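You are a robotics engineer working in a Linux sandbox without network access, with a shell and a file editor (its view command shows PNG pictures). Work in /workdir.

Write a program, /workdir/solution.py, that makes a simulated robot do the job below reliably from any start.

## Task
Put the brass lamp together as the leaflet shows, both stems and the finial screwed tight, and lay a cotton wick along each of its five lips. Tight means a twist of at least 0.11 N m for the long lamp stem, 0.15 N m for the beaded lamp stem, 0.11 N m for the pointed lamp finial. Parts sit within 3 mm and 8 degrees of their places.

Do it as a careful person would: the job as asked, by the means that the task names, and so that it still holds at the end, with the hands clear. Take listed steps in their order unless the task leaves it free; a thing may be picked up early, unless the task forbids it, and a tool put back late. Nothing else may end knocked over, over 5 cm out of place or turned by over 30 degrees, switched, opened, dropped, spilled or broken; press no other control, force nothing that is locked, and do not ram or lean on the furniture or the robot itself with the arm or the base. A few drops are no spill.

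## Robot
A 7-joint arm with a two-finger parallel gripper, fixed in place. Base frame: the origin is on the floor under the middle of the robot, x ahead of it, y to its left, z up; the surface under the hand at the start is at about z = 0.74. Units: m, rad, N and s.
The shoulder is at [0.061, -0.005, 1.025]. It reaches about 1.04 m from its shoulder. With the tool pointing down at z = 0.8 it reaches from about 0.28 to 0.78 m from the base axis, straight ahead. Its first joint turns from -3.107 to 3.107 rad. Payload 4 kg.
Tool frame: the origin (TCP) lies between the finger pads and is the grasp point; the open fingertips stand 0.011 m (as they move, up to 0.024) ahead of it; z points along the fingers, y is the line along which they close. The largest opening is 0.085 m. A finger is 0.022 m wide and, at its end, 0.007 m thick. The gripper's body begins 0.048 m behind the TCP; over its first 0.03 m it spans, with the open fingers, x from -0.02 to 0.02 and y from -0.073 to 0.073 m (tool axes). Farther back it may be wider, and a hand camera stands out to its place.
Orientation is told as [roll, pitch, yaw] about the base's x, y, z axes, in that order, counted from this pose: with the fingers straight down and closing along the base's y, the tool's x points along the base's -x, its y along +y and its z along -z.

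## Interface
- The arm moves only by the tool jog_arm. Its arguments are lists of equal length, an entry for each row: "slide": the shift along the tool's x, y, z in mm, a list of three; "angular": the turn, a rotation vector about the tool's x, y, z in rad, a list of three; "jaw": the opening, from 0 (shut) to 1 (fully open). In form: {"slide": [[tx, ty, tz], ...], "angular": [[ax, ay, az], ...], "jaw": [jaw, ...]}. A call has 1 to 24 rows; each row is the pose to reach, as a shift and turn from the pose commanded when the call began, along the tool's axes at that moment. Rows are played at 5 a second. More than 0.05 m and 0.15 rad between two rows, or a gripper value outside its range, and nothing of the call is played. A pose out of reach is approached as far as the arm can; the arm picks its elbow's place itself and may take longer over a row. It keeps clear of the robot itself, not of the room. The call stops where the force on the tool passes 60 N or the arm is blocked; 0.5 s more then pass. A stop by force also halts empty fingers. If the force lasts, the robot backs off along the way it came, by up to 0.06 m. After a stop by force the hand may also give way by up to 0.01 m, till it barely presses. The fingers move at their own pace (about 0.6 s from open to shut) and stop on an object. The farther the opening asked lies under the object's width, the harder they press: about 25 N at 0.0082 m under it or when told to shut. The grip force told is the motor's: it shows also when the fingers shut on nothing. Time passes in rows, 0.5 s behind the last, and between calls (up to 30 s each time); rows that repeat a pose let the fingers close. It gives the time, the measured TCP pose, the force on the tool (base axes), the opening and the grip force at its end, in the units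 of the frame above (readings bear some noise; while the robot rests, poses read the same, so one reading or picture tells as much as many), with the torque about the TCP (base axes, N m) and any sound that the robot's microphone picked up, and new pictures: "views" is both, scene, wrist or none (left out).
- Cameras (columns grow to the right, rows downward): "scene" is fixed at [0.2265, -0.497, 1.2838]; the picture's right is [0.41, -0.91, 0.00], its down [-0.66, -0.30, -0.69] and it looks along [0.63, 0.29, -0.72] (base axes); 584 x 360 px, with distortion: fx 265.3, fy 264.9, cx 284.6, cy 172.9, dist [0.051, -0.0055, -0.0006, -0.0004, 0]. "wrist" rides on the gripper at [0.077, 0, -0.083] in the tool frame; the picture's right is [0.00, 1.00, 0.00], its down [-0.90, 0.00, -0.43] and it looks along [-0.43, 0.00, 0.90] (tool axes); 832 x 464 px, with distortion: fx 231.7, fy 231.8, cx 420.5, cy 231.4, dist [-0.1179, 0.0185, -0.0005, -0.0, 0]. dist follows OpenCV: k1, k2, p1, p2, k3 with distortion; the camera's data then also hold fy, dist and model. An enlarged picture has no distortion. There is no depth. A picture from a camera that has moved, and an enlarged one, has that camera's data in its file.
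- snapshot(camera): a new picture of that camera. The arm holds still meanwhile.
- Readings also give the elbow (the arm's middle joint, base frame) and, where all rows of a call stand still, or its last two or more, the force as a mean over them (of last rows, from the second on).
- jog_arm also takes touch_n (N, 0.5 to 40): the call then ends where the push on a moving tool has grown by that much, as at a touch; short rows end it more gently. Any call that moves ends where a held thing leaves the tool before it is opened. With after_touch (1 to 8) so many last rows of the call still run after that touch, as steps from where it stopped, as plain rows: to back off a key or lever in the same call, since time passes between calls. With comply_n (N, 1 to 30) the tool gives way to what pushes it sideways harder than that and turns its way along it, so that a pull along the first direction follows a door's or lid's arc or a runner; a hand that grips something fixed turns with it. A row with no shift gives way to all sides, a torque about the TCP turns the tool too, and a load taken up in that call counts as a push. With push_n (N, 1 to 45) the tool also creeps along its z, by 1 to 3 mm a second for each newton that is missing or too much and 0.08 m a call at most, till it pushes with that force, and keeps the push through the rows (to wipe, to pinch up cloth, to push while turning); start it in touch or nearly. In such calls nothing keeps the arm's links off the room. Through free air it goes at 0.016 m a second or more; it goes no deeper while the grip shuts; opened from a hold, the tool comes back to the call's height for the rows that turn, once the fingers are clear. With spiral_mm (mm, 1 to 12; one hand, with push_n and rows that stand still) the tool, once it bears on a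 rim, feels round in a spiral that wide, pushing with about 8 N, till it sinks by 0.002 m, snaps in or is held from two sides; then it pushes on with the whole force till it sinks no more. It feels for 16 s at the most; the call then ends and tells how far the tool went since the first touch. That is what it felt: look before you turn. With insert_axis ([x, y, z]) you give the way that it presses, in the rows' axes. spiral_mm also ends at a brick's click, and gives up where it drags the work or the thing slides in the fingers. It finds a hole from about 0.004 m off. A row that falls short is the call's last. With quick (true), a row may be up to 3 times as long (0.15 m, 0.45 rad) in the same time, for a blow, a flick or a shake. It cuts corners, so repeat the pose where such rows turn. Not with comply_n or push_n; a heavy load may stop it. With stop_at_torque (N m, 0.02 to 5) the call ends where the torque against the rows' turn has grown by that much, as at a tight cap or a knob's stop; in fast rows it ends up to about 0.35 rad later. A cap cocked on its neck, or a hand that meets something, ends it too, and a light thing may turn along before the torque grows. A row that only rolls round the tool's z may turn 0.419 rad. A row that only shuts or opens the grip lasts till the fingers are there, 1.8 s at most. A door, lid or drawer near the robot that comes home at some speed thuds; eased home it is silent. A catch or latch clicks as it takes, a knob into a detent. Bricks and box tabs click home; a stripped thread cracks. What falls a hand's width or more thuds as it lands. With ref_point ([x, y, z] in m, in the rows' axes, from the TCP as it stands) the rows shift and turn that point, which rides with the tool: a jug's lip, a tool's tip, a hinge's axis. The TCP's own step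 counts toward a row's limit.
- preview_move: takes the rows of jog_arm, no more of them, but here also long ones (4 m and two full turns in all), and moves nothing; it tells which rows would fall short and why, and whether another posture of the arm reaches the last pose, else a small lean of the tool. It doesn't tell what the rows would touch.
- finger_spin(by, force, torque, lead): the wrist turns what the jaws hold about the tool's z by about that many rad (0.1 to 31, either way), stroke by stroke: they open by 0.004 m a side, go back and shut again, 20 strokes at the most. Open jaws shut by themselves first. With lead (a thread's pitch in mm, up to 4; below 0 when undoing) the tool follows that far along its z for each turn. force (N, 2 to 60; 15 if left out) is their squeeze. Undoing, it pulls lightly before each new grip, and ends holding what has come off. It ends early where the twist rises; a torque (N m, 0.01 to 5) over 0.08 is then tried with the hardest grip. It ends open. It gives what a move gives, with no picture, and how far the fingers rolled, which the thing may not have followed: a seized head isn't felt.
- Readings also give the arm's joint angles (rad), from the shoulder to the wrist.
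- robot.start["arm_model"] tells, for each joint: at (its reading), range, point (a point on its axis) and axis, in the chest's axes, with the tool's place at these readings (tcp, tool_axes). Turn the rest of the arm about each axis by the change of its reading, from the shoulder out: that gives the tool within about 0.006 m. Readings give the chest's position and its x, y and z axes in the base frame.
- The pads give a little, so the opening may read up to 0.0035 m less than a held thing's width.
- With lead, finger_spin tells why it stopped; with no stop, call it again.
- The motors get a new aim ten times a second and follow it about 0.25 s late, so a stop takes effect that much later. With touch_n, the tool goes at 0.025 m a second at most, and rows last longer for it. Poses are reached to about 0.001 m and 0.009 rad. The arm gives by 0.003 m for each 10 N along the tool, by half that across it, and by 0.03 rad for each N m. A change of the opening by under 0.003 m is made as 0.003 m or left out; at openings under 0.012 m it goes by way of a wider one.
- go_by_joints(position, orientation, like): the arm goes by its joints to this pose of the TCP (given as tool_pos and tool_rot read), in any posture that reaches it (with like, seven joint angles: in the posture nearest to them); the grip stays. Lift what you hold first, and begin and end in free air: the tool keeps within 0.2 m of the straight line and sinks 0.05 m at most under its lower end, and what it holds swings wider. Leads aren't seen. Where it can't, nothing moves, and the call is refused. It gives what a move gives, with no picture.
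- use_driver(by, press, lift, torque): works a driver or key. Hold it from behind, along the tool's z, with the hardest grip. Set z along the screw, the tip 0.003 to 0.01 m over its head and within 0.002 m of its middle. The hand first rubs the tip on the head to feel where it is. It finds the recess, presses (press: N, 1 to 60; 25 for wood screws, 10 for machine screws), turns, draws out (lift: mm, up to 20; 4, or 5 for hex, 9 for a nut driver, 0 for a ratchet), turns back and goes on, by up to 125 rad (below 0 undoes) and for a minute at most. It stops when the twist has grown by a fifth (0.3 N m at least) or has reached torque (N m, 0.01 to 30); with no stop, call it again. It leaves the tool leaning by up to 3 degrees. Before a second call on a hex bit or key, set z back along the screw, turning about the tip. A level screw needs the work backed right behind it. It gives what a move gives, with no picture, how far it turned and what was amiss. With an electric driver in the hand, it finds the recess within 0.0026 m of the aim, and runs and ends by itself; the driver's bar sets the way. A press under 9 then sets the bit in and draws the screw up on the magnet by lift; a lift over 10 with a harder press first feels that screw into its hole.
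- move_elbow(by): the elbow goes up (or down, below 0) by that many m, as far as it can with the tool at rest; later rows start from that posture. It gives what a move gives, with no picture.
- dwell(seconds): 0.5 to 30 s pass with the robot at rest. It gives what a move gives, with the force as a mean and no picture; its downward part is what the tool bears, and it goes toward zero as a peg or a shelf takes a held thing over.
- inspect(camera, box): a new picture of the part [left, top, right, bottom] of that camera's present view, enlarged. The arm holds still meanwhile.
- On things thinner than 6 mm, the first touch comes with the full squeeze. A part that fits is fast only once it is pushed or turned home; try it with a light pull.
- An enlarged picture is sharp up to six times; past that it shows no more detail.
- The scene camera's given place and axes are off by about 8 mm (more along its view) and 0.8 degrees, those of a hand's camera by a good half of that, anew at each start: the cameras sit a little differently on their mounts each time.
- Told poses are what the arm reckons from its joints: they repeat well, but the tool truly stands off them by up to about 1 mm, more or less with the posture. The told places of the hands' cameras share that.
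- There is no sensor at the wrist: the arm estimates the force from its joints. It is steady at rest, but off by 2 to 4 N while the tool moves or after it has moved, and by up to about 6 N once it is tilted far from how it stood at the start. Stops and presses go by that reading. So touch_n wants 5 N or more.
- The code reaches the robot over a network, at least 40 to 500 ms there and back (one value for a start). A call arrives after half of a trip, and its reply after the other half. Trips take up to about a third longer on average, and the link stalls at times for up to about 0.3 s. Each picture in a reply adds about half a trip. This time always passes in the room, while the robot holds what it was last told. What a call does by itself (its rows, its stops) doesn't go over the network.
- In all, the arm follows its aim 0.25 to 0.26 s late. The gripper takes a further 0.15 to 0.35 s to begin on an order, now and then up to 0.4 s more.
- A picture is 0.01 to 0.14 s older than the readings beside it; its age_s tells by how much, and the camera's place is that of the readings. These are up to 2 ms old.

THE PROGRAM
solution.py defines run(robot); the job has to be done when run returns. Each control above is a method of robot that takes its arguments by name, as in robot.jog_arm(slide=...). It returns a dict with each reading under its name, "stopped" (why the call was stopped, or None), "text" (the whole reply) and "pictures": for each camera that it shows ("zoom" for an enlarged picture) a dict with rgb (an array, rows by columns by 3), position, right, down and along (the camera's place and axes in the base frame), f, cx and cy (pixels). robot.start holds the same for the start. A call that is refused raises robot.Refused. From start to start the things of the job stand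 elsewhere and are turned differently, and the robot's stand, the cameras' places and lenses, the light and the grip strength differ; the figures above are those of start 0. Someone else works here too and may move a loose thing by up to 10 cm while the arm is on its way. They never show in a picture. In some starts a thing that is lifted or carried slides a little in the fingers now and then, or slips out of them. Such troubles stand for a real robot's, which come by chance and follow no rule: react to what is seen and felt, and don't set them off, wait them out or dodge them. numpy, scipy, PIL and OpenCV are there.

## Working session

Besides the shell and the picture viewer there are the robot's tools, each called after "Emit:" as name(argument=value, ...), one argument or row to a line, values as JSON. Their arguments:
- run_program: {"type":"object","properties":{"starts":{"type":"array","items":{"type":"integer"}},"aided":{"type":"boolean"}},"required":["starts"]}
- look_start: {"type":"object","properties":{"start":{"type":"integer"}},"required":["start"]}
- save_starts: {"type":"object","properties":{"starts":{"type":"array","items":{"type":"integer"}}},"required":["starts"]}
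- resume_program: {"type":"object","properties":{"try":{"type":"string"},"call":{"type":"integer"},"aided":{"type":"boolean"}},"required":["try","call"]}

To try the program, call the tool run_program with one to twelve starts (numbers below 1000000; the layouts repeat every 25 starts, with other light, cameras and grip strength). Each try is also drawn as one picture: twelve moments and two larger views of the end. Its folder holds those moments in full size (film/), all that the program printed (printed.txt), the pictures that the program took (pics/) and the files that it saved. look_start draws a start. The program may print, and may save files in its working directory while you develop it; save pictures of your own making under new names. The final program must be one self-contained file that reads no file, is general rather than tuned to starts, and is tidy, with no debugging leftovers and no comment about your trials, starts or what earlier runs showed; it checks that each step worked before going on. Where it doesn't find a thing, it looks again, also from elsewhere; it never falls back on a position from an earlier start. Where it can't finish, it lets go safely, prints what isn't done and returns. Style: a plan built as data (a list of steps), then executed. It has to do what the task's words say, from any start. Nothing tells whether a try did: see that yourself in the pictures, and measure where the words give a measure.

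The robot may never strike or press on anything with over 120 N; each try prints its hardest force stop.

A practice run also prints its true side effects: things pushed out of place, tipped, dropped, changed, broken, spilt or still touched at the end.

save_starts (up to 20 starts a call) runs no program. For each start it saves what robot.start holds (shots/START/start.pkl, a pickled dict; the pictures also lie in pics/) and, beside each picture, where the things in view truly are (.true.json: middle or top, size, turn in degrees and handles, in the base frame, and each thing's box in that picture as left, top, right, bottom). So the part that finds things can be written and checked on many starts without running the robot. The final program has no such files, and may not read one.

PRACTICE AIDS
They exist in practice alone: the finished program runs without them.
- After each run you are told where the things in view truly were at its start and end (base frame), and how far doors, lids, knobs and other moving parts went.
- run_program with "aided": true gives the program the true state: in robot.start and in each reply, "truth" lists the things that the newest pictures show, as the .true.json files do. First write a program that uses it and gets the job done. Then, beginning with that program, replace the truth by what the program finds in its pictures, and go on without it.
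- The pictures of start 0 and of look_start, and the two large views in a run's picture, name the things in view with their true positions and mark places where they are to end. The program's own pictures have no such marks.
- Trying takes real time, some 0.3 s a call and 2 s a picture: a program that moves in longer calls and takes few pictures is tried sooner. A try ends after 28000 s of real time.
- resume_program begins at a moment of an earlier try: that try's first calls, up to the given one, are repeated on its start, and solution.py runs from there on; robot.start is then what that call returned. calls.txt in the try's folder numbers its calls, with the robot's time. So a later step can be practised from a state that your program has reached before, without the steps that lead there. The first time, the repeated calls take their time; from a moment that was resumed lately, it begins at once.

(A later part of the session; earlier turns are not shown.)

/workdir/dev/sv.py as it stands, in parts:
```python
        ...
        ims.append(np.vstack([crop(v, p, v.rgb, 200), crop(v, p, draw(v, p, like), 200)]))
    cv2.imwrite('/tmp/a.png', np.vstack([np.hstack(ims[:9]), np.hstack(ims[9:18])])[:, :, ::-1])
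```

Emit:
run_program(
  starts=[74,83,84,85,86,87,90,93,95,97,101,114],
)

```text
start 74: the program ran to its end; ended at 1175 s after 424 calls; force stops 0; side effects: none; picture: runs/071_start74/film.png
truly, at the start (base frame, m): lamp foot middle [0.556, 0.054, 0.765], turned -13.0 degrees; lamp ring middle [0.561, 0.346, 0.752], turned 84.0 degrees; round drip dish middle [0.467, -0.146, 0.755], turned 77.0 degrees; star oil bowl middle [0.632, -0.125, 0.761], turned 33.0 degrees; cotton wick middle [0.513, -0.253, 0.76], turned -90.0 degrees; cotton wick middle [0.559, -0.253, 0.76], turned -90.0 degrees; cotton wick middle [0.605, -0.253, 0.76], turned -90.0 degrees; cotton wick middle [0.651, -0.253, 0.76], turned -90.0 degrees; long lamp stem middle [0.67, 0.225, 0.79], turned 84.0 degrees; beaded lamp stem middle [0.68, 0.335, 0.798], turned 84.0 degrees; pointed lamp finial middle [0.55, 0.237, 0.777], turned 84.0 degrees; wick board middle [0.605, -0.175, 0.749], turned -90.0 degrees
truly, at the end (base frame, m): lamp foot middle [0.556, 0.054, 0.765], turned -13.0 degrees; lamp ring middle [0.557, 0.053, 0.858], turned 55.0 degrees; round drip dish middle [0.557, 0.053, 0.931], turned 88.0 degrees; star oil bowl middle [0.558, 0.058, 0.953], turned -10.0 degrees; cotton wick middle [0.576, 0.019, 0.952], turned -65.0 degrees; cotton wick middle [0.564, 0.093, 0.952], turned 79.0 degrees; cotton wick middle [0.529, 0.027, 0.952], turned 45.0 degrees; cotton wick middle [0.521, 0.07, 0.952], turned 152.0 degrees; cotton wick middle [0.596, 0.059, 0.952], turned 8.0 degrees; long lamp stem middle [0.556, 0.054, 0.828], turned -44.0 degrees; beaded lamp stem middle [0.556, 0.054, 0.92], turned -83.0 degrees; pointed lamp finial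 middle [0.556, 0.054, 0.999], turned -143.0 degrees
slide the bowl on: the bowl has slid in the fingers

start 83: the program ran to its end; ended at 1026 s after 393 calls; force stops 0; side effects: none; picture: runs/071_start83/film.png
truly, at the start (base frame, m): lamp foot middle [0.65, -0.055, 0.765], turned -97.0 degrees; lamp ring middle [0.588, 0.238, 0.752], turned 93.0 degrees; round drip dish middle [0.54, -0.25, 0.757], turned 32.0 degrees; star oil bowl middle [0.715, -0.225, 0.761], turned -90.0 degrees; cotton wick middle [0.563, -0.353, 0.76], turned -90.0 degrees; long lamp stem middle [0.712, 0.134, 0.79], turned 93.0 degrees; beaded lamp stem middle [0.707, 0.244, 0.798], turned 93.0 degrees; pointed lamp finial middle [0.593, 0.129, 0.777], turned 93.0 degrees; wick board middle [0.655, -0.275, 0.749], turned -90.0 degrees
truly, at the end (base frame, m): lamp foot middle [0.65, -0.055, 0.765], turned -97.0 degrees; lamp ring middle [0.65, -0.056, 0.858], turned 62.0 degrees; round drip dish middle [0.65, -0.055, 0.931], turned 66.0 degrees; star oil bowl middle [0.655, -0.056, 0.953], turned -96.0 degrees; cotton wick middle [0.659, -0.094, 0.952], turned -78.0 degrees; cotton wick middle [0.615, -0.073, 0.952], turned 29.0 degrees; cotton wick middle [0.622, -0.028, 0.952], turned -43.0 degrees; cotton wick middle [0.689, -0.061, 0.952], turned 174.0 degrees; long lamp stem middle [0.65, -0.055, 0.828], turned 113.0 degrees; beaded lamp stem middle [0.65, -0.055, 0.92], turned 52.0 degrees; pointed lamp finial middle [0.65, -0.055, 0.999], turned -142.0 degrees

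start 84: the program ran to its end; ended at 1033 s after 383 calls; force stops 0; side effects: none; picture: runs/071_start84/film.png
truly, at the start (base frame, m): lamp foot middle [0.521, -0.056, 0.765], turned 100.0 degrees; lamp ring middle [0.542, 0.205, 0.752], turned 95.0 degrees; round drip dish middle [0.498, -0.268, 0.757], turned 111.0 degrees; star oil bowl middle [0.66, -0.226, 0.761], turned -90.0 degrees; cotton wick middle [0.509, -0.355, 0.76], turned -90.0 degrees; cotton wick middle [0.555, -0.355, 0.76], turned -90.0 degrees; cotton wick middle [0.601, -0.354, 0.76], turned -90.0 degrees; cotton wick middle [0.647, -0.354, 0.76], turned -90.0 degrees; long lamp stem middle [0.671, 0.106, 0.79], turned 95.0 degrees; beaded lamp stem middle [0.661, 0.215, 0.798], turned 95.0 degrees; pointed lamp finial middle [0.551, 0.095, 0.777], turned 95.0 degrees; wick board middle [0.601, -0.276, 0.749], turned -90.0 degrees
truly, at the end (base frame, m): lamp foot middle [0.521, -0.056, 0.765], turned 100.0 degrees; lamp ring middle [0.522, -0.055, 0.858], turned 56.0 degrees; round drip dish middle [0.521, -0.055, 0.931], turned 138.0 degrees; star oil bowl middle [0.524, -0.051, 0.953], turned -28.0 degrees; cotton wick middle [0.56, -0.061, 0.952], turned -10.0 degrees; cotton wick middle [0.539, -0.021, 0.952], turned 62.0 degrees; cotton wick middle [0.487, -0.072, 0.952], turned 27.0 degrees; cotton wick middle [0.495, -0.028, 0.952], turned 134.0 degrees; cotton wick middle [0.527, -0.094, 0.952], turned -81.0 degrees; long lamp stem middle [0.521, -0.056, 0.828], turned 137.0 degrees; beaded lamp stem middle [0.521, -0.056, 0.92], turned 48.0 degrees; pointed lamp finial middle [0.521, -0.056, 0.999], turned -128.0 degrees

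start 85: the program ran to its end; ended at 1064 s after 395 calls; force stops 0; side effects: none; picture: runs/071_start85/film.png
truly, at the start (base frame, m): lamp foot middle [0.584, -0.045, 0.765], turned -90.0 degrees; lamp ring middle [0.536, 0.224, 0.752], turned 86.0 degrees; round drip dish middle [0.544, -0.261, 0.757], turned -84.0 degrees; star oil bowl middle [0.661, -0.225, 0.761], turned -88.0 degrees; cotton wick middle [0.514, -0.359, 0.76], turned -88.0 degrees; cotton wick middle [0.56, -0.357, 0.76], turned -88.0 degrees; cotton wick middle [0.606, -0.355, 0.76], turned -88.0 degrees; cotton wick middle [0.652, -0.354, 0.76], turned -88.0 degrees; long lamp stem middle [0.648, 0.106, 0.79], turned 86.0 degrees; beaded lamp stem middle [0.656, 0.216, 0.798], turned 86.0 degrees; pointed lamp finial middle [0.528, 0.114, 0.777], turned 86.0 degrees; wick board middle [0.603, -0.277, 0.749], turned -88.0 degrees; lamp leaflet middle [0.871, -0.145, 0.873], turned -88.0 degrees; lamp stem tray middle [0.592, 0.165, 0.746], turned -94.0 degrees
truly, at the end (base frame, m): lamp foot middle [0.584, -0.045, 0.765], turned -91.0 degrees; lamp ring middle [0.584, -0.046, 0.858], turned 52.0 degrees; round drip dish middle [0.584, -0.045, 0.931], turned -57.0 degrees; star oil bowl middle [0.587, -0.041, 0.953], turned -24.0 degrees; cotton wick middle [0.593, -0.084, 0.952], turned -78.0 degrees; cotton wick middle [0.599, -0.009, 0.952], turned 66.0 degrees; cotton wick middle [0.549, -0.065, 0.952], turned 29.0 degrees; cotton wick middle [0.554, -0.019, 0.952], turned 138.0 degrees; cotton wick middle [0.625, -0.048, 0.952], turned -6.0 degrees; long lamp stem middle [0.584, -0.045, 0.828], turned 66.0 degrees; beaded lamp stem middle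 [0.584, -0.045, 0.92], turned 37.0 degrees; pointed lamp finial middle [0.584, -0.045, 0.999], turned -143.0 degrees

start 86: the program ran to its end; ended at 1066 s after 382 calls; force stops 0; side effects: none; picture: runs/071_start86/film.png
truly, at the start (base frame, m): lamp foot middle [0.653, 0.016, 0.765], turned -91.0 degrees; lamp ring middle [0.613, 0.294, 0.752], turned 80.0 degrees; round drip dish middle [0.572, -0.182, 0.757], turned 14.0 degrees; star oil bowl middle [0.715, -0.175, 0.761], turned -90.0 degrees; cotton wick middle [0.563, -0.303, 0.76], turned -90.0 degrees; cotton wick middle [0.609, -0.303, 0.76], turned -90.0 degrees; cotton wick middle [0.655, -0.303, 0.76], turned -90.0 degrees; cotton wick middle [0.701, -0.303, 0.76], turned -90.0 degrees; cotton wick middle [0.747, -0.303, 0.76], turned -90.0 degrees; long lamp stem middle [0.713, 0.166, 0.79], turned 80.0 degrees; beaded lamp stem middle [0.731, 0.274, 0.798], turned 80.0 degrees; pointed lamp finial middle [0.595, 0.186, 0.777], turned 80.0 degrees; lamp stem tray middle [0.663, 0.23, 0.746], turned -100.0 degrees
truly, at the end (base frame, m): lamp foot middle [0.653, 0.016, 0.765], turned -91.0 degrees; lamp ring middle [0.654, 0.016, 0.858], turned 50.0 degrees; round drip dish middle [0.654, 0.016, 0.931], turned 34.0 degrees; star oil bowl middle [0.659, 0.016, 0.953], turned -87.0 degrees; cotton wick middle [0.668, -0.021, 0.952], turned -69.0 degrees; cotton wick middle [0.622, -0.008, 0.952], turned 38.0 degrees; cotton wick middle [0.62, 0.038, 0.952], turned -33.0 degrees; cotton wick middle [0.693, 0.018, 0.952], turned -179.0 degrees; long lamp stem middle [0.653, 0.016, 0.828], turned 121.0 degrees; beaded lamp stem middle [0.653, 0.016, 0.92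], turned 37.0 degrees; pointed lamp finial middle [0.653, 0.016, 0.999], turned -148.0 degrees

start 87: the program ran to its end; ended at 1057 s after 398 calls; force stops 0; side effects: none; picture: runs/071_start87/film.png
truly, at the start (base frame, m): lamp foot middle [0.594, 0.005, 0.765], turned -92.0 degrees; lamp ring middle [0.523, 0.273, 0.752], turned 92.0 degrees; round drip dish middle [0.469, -0.195, 0.755], turned 3.0 degrees; star oil bowl middle [0.665, -0.175, 0.761], turned -90.0 degrees; cotton wick middle [0.513, -0.303, 0.76], turned -90.0 degrees; cotton wick middle [0.559, -0.303, 0.76], turned -90.0 degrees; cotton wick middle [0.605, -0.303, 0.76], turned -90.0 degrees; cotton wick middle [0.651, -0.303, 0.76], turned -90.0 degrees; cotton wick middle [0.697, -0.303, 0.76], turned -90.0 degrees; long lamp stem middle [0.646, 0.166, 0.79], turned 92.0 degrees; beaded lamp stem middle [0.643, 0.276, 0.798], turned 92.0 degrees; pointed lamp finial middle [0.526, 0.163, 0.777], turned 92.0 degrees; wick board middle [0.605, -0.225, 0.749], turned -90.0 degrees
truly, at the end (base frame, m): lamp foot middle [0.594, 0.005, 0.765], turned -92.0 degrees; lamp ring middle [0.594, 0.005, 0.858], turned 61.0 degrees; round drip dish middle [0.594, 0.005, 0.931], turned 20.0 degrees; star oil bowl middle [0.598, 0.005, 0.953], turned -91.0 degrees; cotton wick middle [0.634, 0.005, 0.952], turned -2.0 degrees; cotton wick middle [0.606, -0.033, 0.952], turned -73.0 degrees; cotton wick middle [0.561, -0.017, 0.952], turned 35.0 degrees; cotton wick middle [0.562, 0.028, 0.952], turned 143.0 degrees; cotton wick middle [0.607, 0.043, 0.952], turned 72.0 degrees; long lamp stem middle [0.594, 0.005, 0.828], turned 83.0 degrees; beaded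 lamp stem middle [0.594, 0.005, 0.92], turned 49.0 degrees; pointed lamp finial middle [0.594, 0.005, 0.999], turned -138.0 degrees

start 90: the program ran to its end; ended at 1175 s after 428 calls; force stops 0; side effects: none; picture: runs/071_start90/film.png
truly, at the start (base frame, m): lamp foot middle [0.655, 0.049, 0.765], turned -88.0 degrees; lamp ring middle [0.601, 0.333, 0.752], turned 85.0 degrees; round drip dish middle [0.515, -0.153, 0.755], turned 126.0 degrees; star oil bowl middle [0.715, -0.125, 0.761], turned -90.0 degrees; cotton wick middle [0.563, -0.253, 0.76], turned -90.0 degrees; cotton wick middle [0.609, -0.253, 0.76], turned -90.0 degrees; cotton wick middle [0.655, -0.253, 0.76], turned -90.0 degrees; cotton wick middle [0.701, -0.253, 0.76], turned -90.0 degrees; cotton wick middle [0.747, -0.253, 0.76], turned -90.0 degrees; long lamp stem middle [0.712, 0.214, 0.79], turned 85.0 degrees; beaded lamp stem middle [0.721, 0.323, 0.798], turned 85.0 degrees; pointed lamp finial middle [0.592, 0.223, 0.777], turned 85.0 degrees; lamp stem tray middle [0.657, 0.273, 0.746], turned -95.0 degrees
truly, at the end (base frame, m): lamp foot middle [0.655, 0.049, 0.765], turned -88.0 degrees; lamp ring middle [0.656, 0.049, 0.858], turned 55.0 degrees; round drip dish middle [0.656, 0.049, 0.931], turned -173.0 degrees; star oil bowl middle [0.661, 0.049, 0.953], turned -85.0 degrees; cotton wick middle [0.672, 0.012, 0.952], turned -69.0 degrees; cotton wick middle [0.695, 0.051, 0.952], turned -175.0 degrees; cotton wick middle [0.625, 0.022, 0.952], turned 41.0 degrees; cotton wick middle [0.622, 0.068, 0.952], turned 148.0 degrees; long lamp stem middle [0.655, 0.049, 0.828], turned 125.0 degrees; beaded lamp stem middle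 [0.655, 0.049, 0.92], turned 54.0 degrees; pointed lamp finial middle [0.655, 0.049, 0.999], turned -144.0 degrees
lay a wick along lip 3: stopped in row 5: the held thing left the tool; the commanded pose is now the measured one

start 93: the program ran to its end; ended at 1226 s after 443 calls; force stops 0; side effects: none; picture: runs/071_start93/film.png
truly, at the start (base frame, m): lamp foot middle [0.653, 0.102, 0.765], turned 22.0 degrees; lamp ring middle [0.575, 0.384, 0.752], turned 84.0 degrees; round drip dish middle [0.53, -0.075, 0.757], turned 90.0 degrees; star oil bowl middle [0.665, -0.075, 0.761], turned -90.0 degrees; cotton wick middle [0.513, -0.203, 0.76], turned -90.0 degrees; cotton wick middle [0.559, -0.203, 0.76], turned -90.0 degrees; long lamp stem middle [0.683, 0.262, 0.79], turned 84.0 degrees; beaded lamp stem middle [0.695, 0.372, 0.798], turned 84.0 degrees; pointed lamp finial middle [0.564, 0.275, 0.777], turned 84.0 degrees; wick board middle [0.605, -0.125, 0.749], turned -90.0 degrees
truly, at the end (base frame, m): lamp foot middle [0.653, 0.102, 0.765], turned 22.0 degrees; lamp ring middle [0.653, 0.102, 0.858], turned -76.0 degrees; round drip dish middle [0.653, 0.102, 0.931], turned 112.0 degrees; star oil bowl middle [0.659, 0.102, 0.953], turned -83.0 degrees; cotton wick middle [0.692, 0.109, 0.952], turned 7.0 degrees; cotton wick middle [0.661, 0.141, 0.952], turned 78.0 degrees; cotton wick middle [0.626, 0.075, 0.952], turned 41.0 degrees; cotton wick middle [0.618, 0.121, 0.952], turned 151.0 degrees; cotton wick middle [0.671, 0.065, 0.952], turned 115.0 degrees; long lamp stem middle [0.653, 0.102, 0.828], turned 144.0 degrees; beaded lamp stem middle [0.653, 0.102, 0.92], turned 28.0 degrees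; pointed lamp finial middle [0.653, 0.102, 0.999], turned -156.0 degrees
slide the ring on: the ring has slid in the fingers
slide the ring on: stopped in row 4: the held thing left the tool; the commanded pose is now the measured one

start 95: the program ran to its end; ended at 1122 s after 393 calls; force stops 0; side effects: none; picture: runs/071_start95/film.png
truly, at the start (base frame, m): lamp foot middle [0.575, -0.001, 0.765], turned -82.0 degrees; lamp ring middle [0.532, 0.282, 0.752], turned 91.0 degrees; round drip dish middle [0.53, -0.175, 0.757], turned 90.0 degrees; star oil bowl middle [0.69, -0.189, 0.761], turned 12.0 degrees; cotton wick middle [0.513, -0.303, 0.76], turned -90.0 degrees; cotton wick middle [0.559, -0.303, 0.76], turned -90.0 degrees; cotton wick middle [0.605, -0.303, 0.76], turned -90.0 degrees; cotton wick middle [0.651, -0.303, 0.76], turned -90.0 degrees; cotton wick middle [0.697, -0.303, 0.76], turned -90.0 degrees; long lamp stem middle [0.653, 0.173, 0.79], turned 91.0 degrees; beaded lamp stem middle [0.652, 0.283, 0.798], turned 91.0 degrees; pointed lamp finial middle [0.533, 0.172, 0.777], turned 91.0 degrees; wick board middle [0.605, -0.225, 0.749], turned -90.0 degrees
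truly, at the end (base frame, m): lamp foot middle [0.575, -0.001, 0.765], turned -82.0 degrees; lamp ring middle [0.576, -0.001, 0.858], turned 61.0 degrees; round drip dish middle [0.576, -0.001, 0.931], turned 109.0 degrees; star oil bowl middle [0.572, 0.002, 0.953], turned 51.0 degrees; cotton wick middle [0.616, -0.002, 0.952], turned -4.0 degrees; cotton wick middle [0.586, -0.04, 0.952], turned -75.0 degrees; cotton wick middle [0.59, 0.037, 0.952], turned 69.0 degrees; cotton wick middle [0.542, -0.023, 0.952], turned 32.0 degrees; cotton wick middle [0.545, 0.025, 0.952], turned -39.0 degrees; long lamp stem middle [0.575, -0.001, 0.828], turned 81.0 degrees; beaded lamp stem middle [0.575, -0.001, 0.92], turned 46.0 degrees; pointed lamp finial middle [0.575, -0.001, 0.999], turned -140.0 degrees

start 97: the program ran to its end; ended at 1123 s after 403 calls; force stops 0; side effects: none; picture: runs/071_start97/film.png
truly, at the start (base frame, m): lamp foot middle [0.687, 0.044, 0.765], turned 103.0 degrees; lamp ring middle [0.577, 0.344, 0.752], turned 91.0 degrees; round drip dish middle [0.591, -0.152, 0.757], turned 101.0 degrees; star oil bowl middle [0.715, -0.125, 0.761], turned -90.0 degrees; cotton wick middle [0.563, -0.253, 0.76], turned -90.0 degrees; cotton wick middle [0.609, -0.253, 0.76], turned -90.0 degrees; cotton wick middle [0.701, -0.253, 0.76], turned -90.0 degrees; long lamp stem middle [0.698, 0.235, 0.79], turned 91.0 degrees; beaded lamp stem middle [0.697, 0.345, 0.798], turned 91.0 degrees; pointed lamp finial middle [0.578, 0.234, 0.777], turned 91.0 degrees; lamp stem tray middle [0.638, 0.289, 0.746], turned -89.0 degrees
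truly, at the end (base frame, m): lamp foot middle [0.687, 0.044, 0.765], turned 98.0 degrees; lamp ring middle [0.686, 0.045, 0.858], turned 62.0 degrees; round drip dish middle [0.687, 0.045, 0.931], turned 121.0 degrees; star oil bowl middle [0.692, 0.045, 0.953], turned -86.0 degrees; cotton wick middle [0.727, 0.048, 0.952], turned 4.0 degrees; cotton wick middle [0.702, 0.007, 0.952], turned -69.0 degrees; cotton wick middle [0.656, 0.018, 0.952], turned 40.0 degrees; long lamp stem middle [0.687, 0.044, 0.828], turned 67.0 degrees; beaded lamp stem middle [0.687, 0.044, 0.92], turned 41.0 degrees; pointed lamp finial middle [0.687, 0.044, 0.999], turned -138.0 degrees

start 101: the program ran to its end; ended at 1092 s after 387 calls; force stops 0; side effects: none; picture: runs/071_start101/film.png
truly, at the start (base frame, m): lamp foot middle [0.57, -0.108, 0.765], turned -178.0 degrees; lamp ring middle [0.619, 0.198, 0.752], turned 87.0 degrees; round drip dish middle [0.542, -0.276, 0.757], turned -18.0 degrees; star oil bowl middle [0.706, -0.274, 0.761], turned -89.0 degrees; cotton wick middle [0.555, -0.403, 0.76], turned -89.0 degrees; cotton wick middle [0.601, -0.403, 0.76], turned -89.0 degrees; cotton wick middle [0.647, -0.402, 0.76], turned -89.0 degrees; cotton wick middle [0.693, -0.402, 0.76], turned -89.0 degrees; cotton wick middle [0.739, -0.401, 0.76], turned -89.0 degrees; long lamp stem middle [0.734, 0.083, 0.79], turned 87.0 degrees; beaded lamp stem middle [0.739, 0.192, 0.798], turned 87.0 degrees; pointed lamp finial middle [0.614, 0.088, 0.777], turned 87.0 degrees; lamp stem tray middle [0.677, 0.14, 0.746], turned -93.0 degrees; wick board middle [0.647, -0.324, 0.749], turned -89.0 degrees
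truly, at the end (base frame, m): lamp foot middle [0.571, -0.108, 0.765], turned 176.0 degrees; lamp ring middle [0.571, -0.108, 0.858], turned 47.0 degrees; round drip dish middle [0.571, -0.108, 0.931], turned 2.0 degrees; star oil bowl middle [0.576, -0.109, 0.953], turned -102.0 degrees; cotton wick middle [0.575, -0.147, 0.952], turned -84.0 degrees; cotton wick middle [0.591, -0.075, 0.952], turned 60.0 degrees; cotton wick middle [0.536, -0.122, 0.952], turned 24.0 degrees; cotton wick middle [0.546, -0.079, 0.952], turned -48.0 degrees; cotton wick middle [0.608, -0.118, 0.952], turned 167.0 degrees; long lamp stem middle [0.571, -0.108, 0.828], turned -68.0 degrees; beaded lamp stem middle [0.571, -0.108, 0.92], turned 15.0 degrees; pointed lamp finial middle [0.57, -0.108, 0.999], turned -146.0 degrees

start 114: the program ran to its end; ended at 1156 s after 401 calls; force stops 0; side effects: none; picture: runs/071_start114/film.png
truly, at the start (base frame, m): lamp foot middle [0.687, -0.099, 0.765], turned -166.0 degrees; lamp ring middle [0.577, 0.186, 0.752], turned 92.0 degrees; round drip dish middle [0.541, -0.313, 0.757], turned 71.0 degrees; star oil bowl middle [0.734, -0.271, 0.761], turned -167.0 degrees; cotton wick middle [0.563, -0.403, 0.76], turned -90.0 degrees; long lamp stem middle [0.701, 0.081, 0.79], turned 92.0 degrees; beaded lamp stem middle [0.697, 0.191, 0.798], turned 92.0 degrees; pointed lamp finial middle [0.581, 0.077, 0.777], turned 92.0 degrees
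truly, at the end (base frame, m): lamp foot middle [0.687, -0.099, 0.765], turned -166.0 degrees; lamp ring middle [0.688, -0.099, 0.858], turned 49.0 degrees; round drip dish middle [0.687, -0.1, 0.931], turned 101.0 degrees; star oil bowl middle [0.688, -0.104, 0.953], turned -173.0 degrees; cotton wick middle [0.726, -0.106, 0.952], turned -12.0 degrees; cotton wick middle [0.693, -0.139, 0.952], turned -83.0 degrees; cotton wick middle [0.706, -0.064, 0.952], turned -119.0 degrees; cotton wick middle [0.65, -0.115, 0.952], turned 26.0 degrees; long lamp stem middle [0.687, -0.099, 0.828], turned 71.0 degrees; beaded lamp stem middle [0.687, -0.099, 0.92], turned 39.0 degrees; pointed lamp finial middle [0.687, -0.099, 0.999], turned -143.0 degrees
```

```bash
cd /workdir; cat /tmp/chk.py | cut -c1-260 | head -30; ls runs/071_start97 runs/071_start97/film
```

```text
import numpy as np
D={64:((.687,-.099),-170,[(.694,-.138,-79),(.652,-.116,30),(.727,-.105,173),(.659,-.072,-43)]),
47:((.687,.043),-8,[(.726,.051,9),(.705,.007,-63),(.66,.016,45),(.691,.082,81)]),
43:((.653,.102),-9,[(.672,.068,-64),(.626,.076,45),(.617,.119,154),(.693,.11,9)]),
44:((.639,.056),-13,[(.656,.02,-66),(.647,.096,77),(.609,.032,40),(.605,.077,150),(.679,.061,5)]),
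45:((.576,-.001),54,[(.616,0,-1),(.588,-.039,-71),(.589,.037,72),(.544,-.025,36),(.545,.024,-37)]),
48:((.629,-.05),43,[(.669,-.057,-12),(.634,-.09,-83),(.649,-.016,61),(.593,-.066,25),(.602,-.022,-46)]),
49:((.557,.054),61,[(.596,.059,-173),(.564,.092,79),(.529,.027,-137),(.522,.072,151),(.573,.018,-65)]),
62:((.594,.005),-19,[(.634,.005,-1),(.606,-.033,-73),(.562,-.018,35),(.562,.03,143),(.607,.044,71)]),
63:((.583,.157),-77,[(.622,.166,10),(.603,.123,122),(.585,.195,86),(.559,.128,48),(.549,.172,157)]),
65:((.655,.049),-16,[(.624,.024,-142),(.621,.071,-33),(.694,.053,-177),(.668,.012,-70)])}
for s,(f,b,ws) in D.items():
    out=[]
    for x,y,t in ws:
        a=np.degrees(np.arctan2(y-f[1],x-f[0])); lip=a-((a-(b+90)+36)%72-36)
        p=np.array(f)+.0393*np.array([np.cos(np.radians(lip)),np.sin(np.radians(lip))])
        out.append('%.1fmm/%+.0f°'%(1e3*np.hypot(x-p[0],y-p[1]),(t-lip+90)%180-90))
    print(s,out)
runs/071_start97:
calls.txt
film
film.png
pics
printed.txt
solution.py

runs/071_start97/film:
00_0s.png
01_27s.png
02_56s.png
03_84s.png
04_110s.png
05_236s.png
06_298s.png
07_435s.png
08_542s.png
09_768s.png
10_945s.png
11_1123s.png
```

View /workdir/runs/071_start97/film.png

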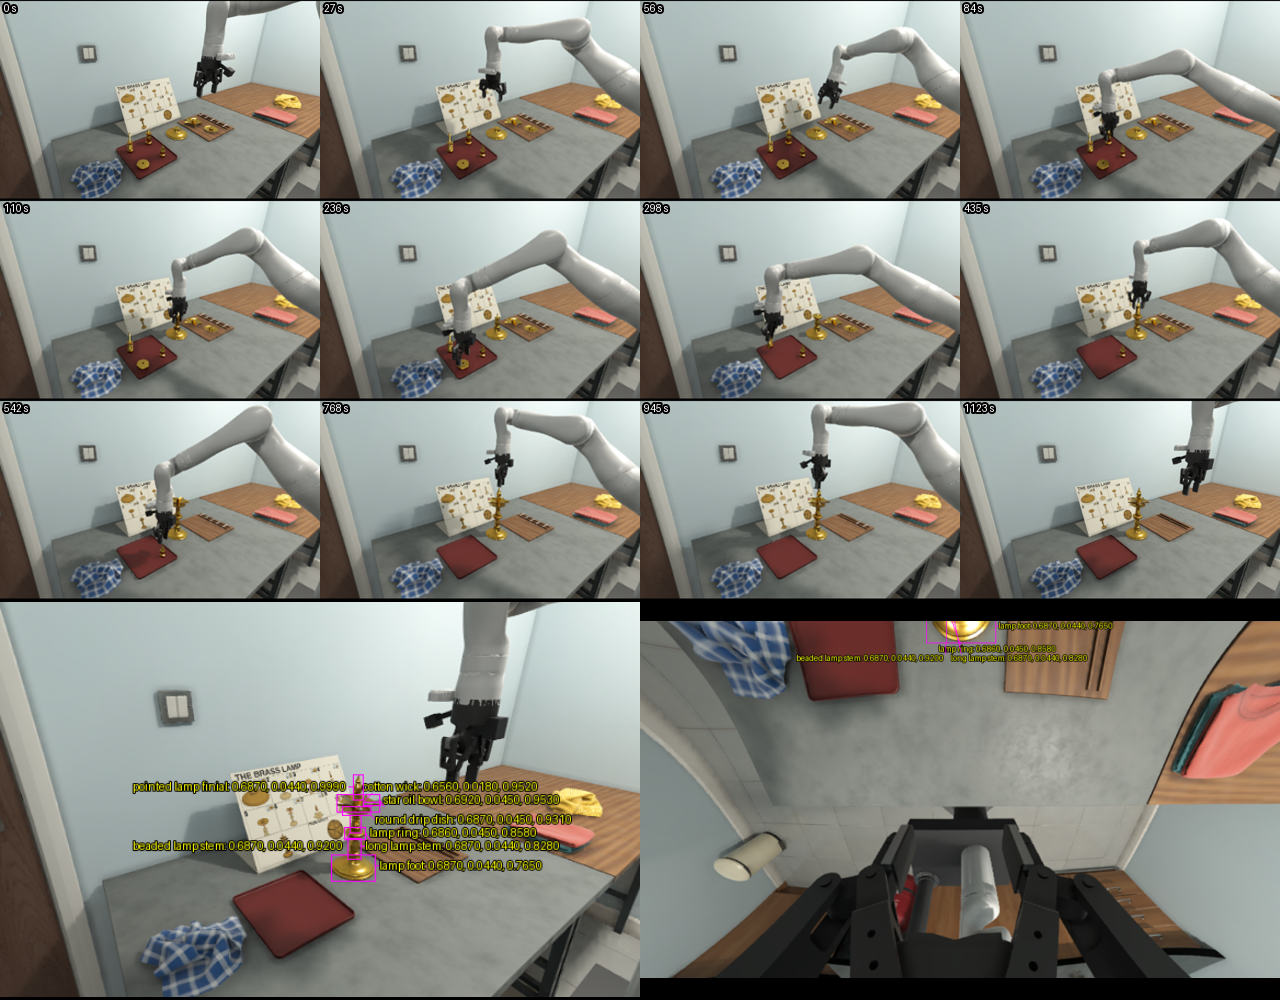

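```bash
cd /workdir; python3 - <<'EOF'
s = open('/tmp/chk.py').read(); i = s.index('for s,(f,b,ws)')
D = """import numpy as np
D={74:((.556,.054),-10,[(.576,.019,-65),(.564,.093,79),(.529,.027,45),(.521,.07,152),(.596,.059,8)]),
83:((.65,-.055),-96,[(.659,-.094,-78),(.615,-.073,29),(.622,-.028,-43),(.689,-.061,174)]),
84:((.521,-.056),-28,[(.56,-.061,-10),(.539,-.021,62),(.487,-.072,27),(.495,-.028,134),(.527,-.094,-81)]),
85:((.584,-.045),-24,[(.593,-.084,-78),(.599,-.009,66),(.549,-.065,29),(.554,-.019,138),(.625,-.048,-6)]),
86:((.653,.016),-87,[(.668,-.021,-69),(.622,-.008,38),(.62,.038,-33),(.693,.018,-179)]),
87:((.594,.005),-91,[(.634,.005,-2),(.606,-.033,-73),(.561,-.017,35),(.562,.028,143),(.607,.043,72)]),
90:((.655,.049),-85,[(.672,.012,-69),(.695,.051,-175),(.625,.022,41),(.622,.068,148)]),
93:((.653,.102),-83,[(.692,.109,7),(.661,.141,78),(.626,.075,41),(.618,.121,151),(.671,.065,115)]),
95:((.575,-.001),51,[(.616,-.002,-4),(.586,-.04,-75),(.59,.037,69),(.542,-.023,32),(.545,.025,-39)]),
97:((.687,.044),-86,[(.727,.048,4),(.702,.007,-69),(.656,.018,40)]),
101:((.571,-.108),-102,[(.575,-.147,-84),(.591,-.075,60),(.536,-.122,24),(.546,-.079,-48),(.608,-.118,167)]),
114:((.687,-.099),-173,[(.726,-.106,-12),(.693,-.139,-83),(.706,-.064,-119),(.65,-.115,26)])}
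"""
exec(D + s[i:])
import glob, cv2, numpy as np, os
rows = []
for n in (83, 86, 90, 97, 114):
    F = sorted(glob.glob(f'/workdir/runs/071_start{n}/pics/*_zoom.png'), key=lambda f: int(os.path.basename(f).split('_')[0]))[-10:]
    ims = [cv2.imread(f) for f in F[1::2]]; ims = [cv2.resize(im[:, 266:566], None, fx=0.6, fy=0.6, interpolation=cv2.INTER_AREA) for im in ims]
    top = cv2.resize(cv2.imread(F[-2]), (499, ims[0].shape[0]), interpolation=cv2.INTER_AREA)
    r = np.hstack(ims + [top]); cv2.putText(r, str(n), (5, 22), 0, 0.8, (255, 0, 255), 2); rows.append(r)
cv2.imwrite('/tmp/a.png', np.vstack(rows))
EOF
```

```text
74 ['2.8mm/-1°', '1.2mm/-1°', '1.3mm/+1°', '2.5mm/+0°', '1.2mm/+0°']
83 ['1.0mm/+0°', '1.9mm/-1°', '1.4mm/-1°', '1.9mm/+0°']
84 ['1.8mm/+0°', '0.5mm/+0°', '1.8mm/+1°', '1.3mm/+0°', '1.1mm/+1°']
85 ['1.0mm/+0°', '1.0mm/+0°', '1.0mm/-1°', '0.8mm/+0°', '2.2mm/+0°']
86 ['1.0mm/+0°', '0.9mm/-1°', '0.6mm/+0°', '0.8mm/-2°']
87 ['1.0mm/-1°', '0.7mm/+0°', '1.0mm/+0°', '0.9mm/+0°', '0.9mm/+1°']
90 ['1.8mm/-2°', '1.7mm/+0°', '1.3mm/+0°', '1.4mm/-1°']
93 ['2.2mm/+0°', '0.7mm/-1°', '1.8mm/-2°', '0.6mm/+0°', '2.0mm/+0°']
95 ['2.0mm/-1°', '1.3mm/+0°', '1.6mm/+0°', '0.6mm/-1°', '1.4mm/+0°']
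97 ['1.5mm/+0°', '0.6mm/-1°', '1.2mm/+0°']
101 ['0.1mm/+0°', '1.1mm/+0°', '2.2mm/+0°', '1.3mm/+0°', '2.3mm/-1°']
114 ['0.7mm/-1°', '1.6mm/+0°', '0.6mm/+0°', '1.5mm/+1°']
```

View /tmp/a.png

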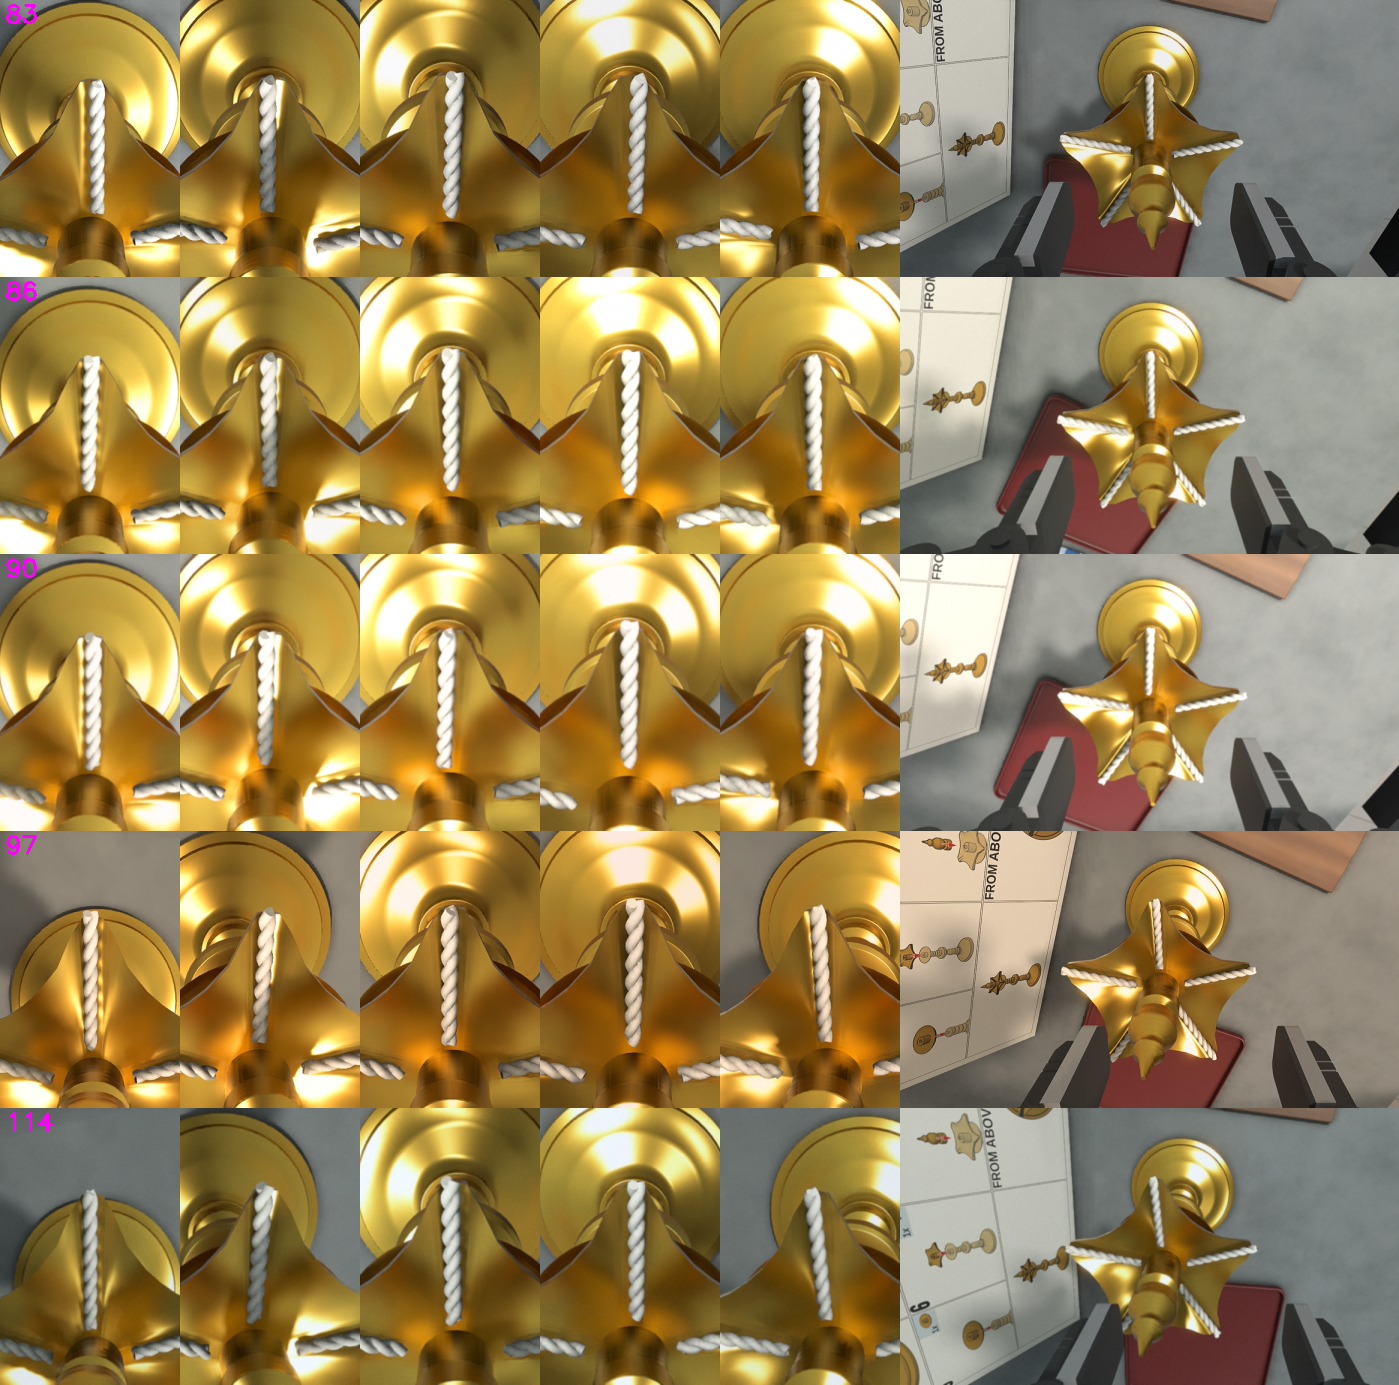

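```bash
cd /workdir && diff -q solution.py dev/final_v10.py; python3 -m py_compile solution.py && echo compiled; wc -l solution.py; grep -nE "open\(|truth|pickle|imwrite|np\.load|np\.save" solution.py | head
```

```text
compiled
1623 solution.py
```

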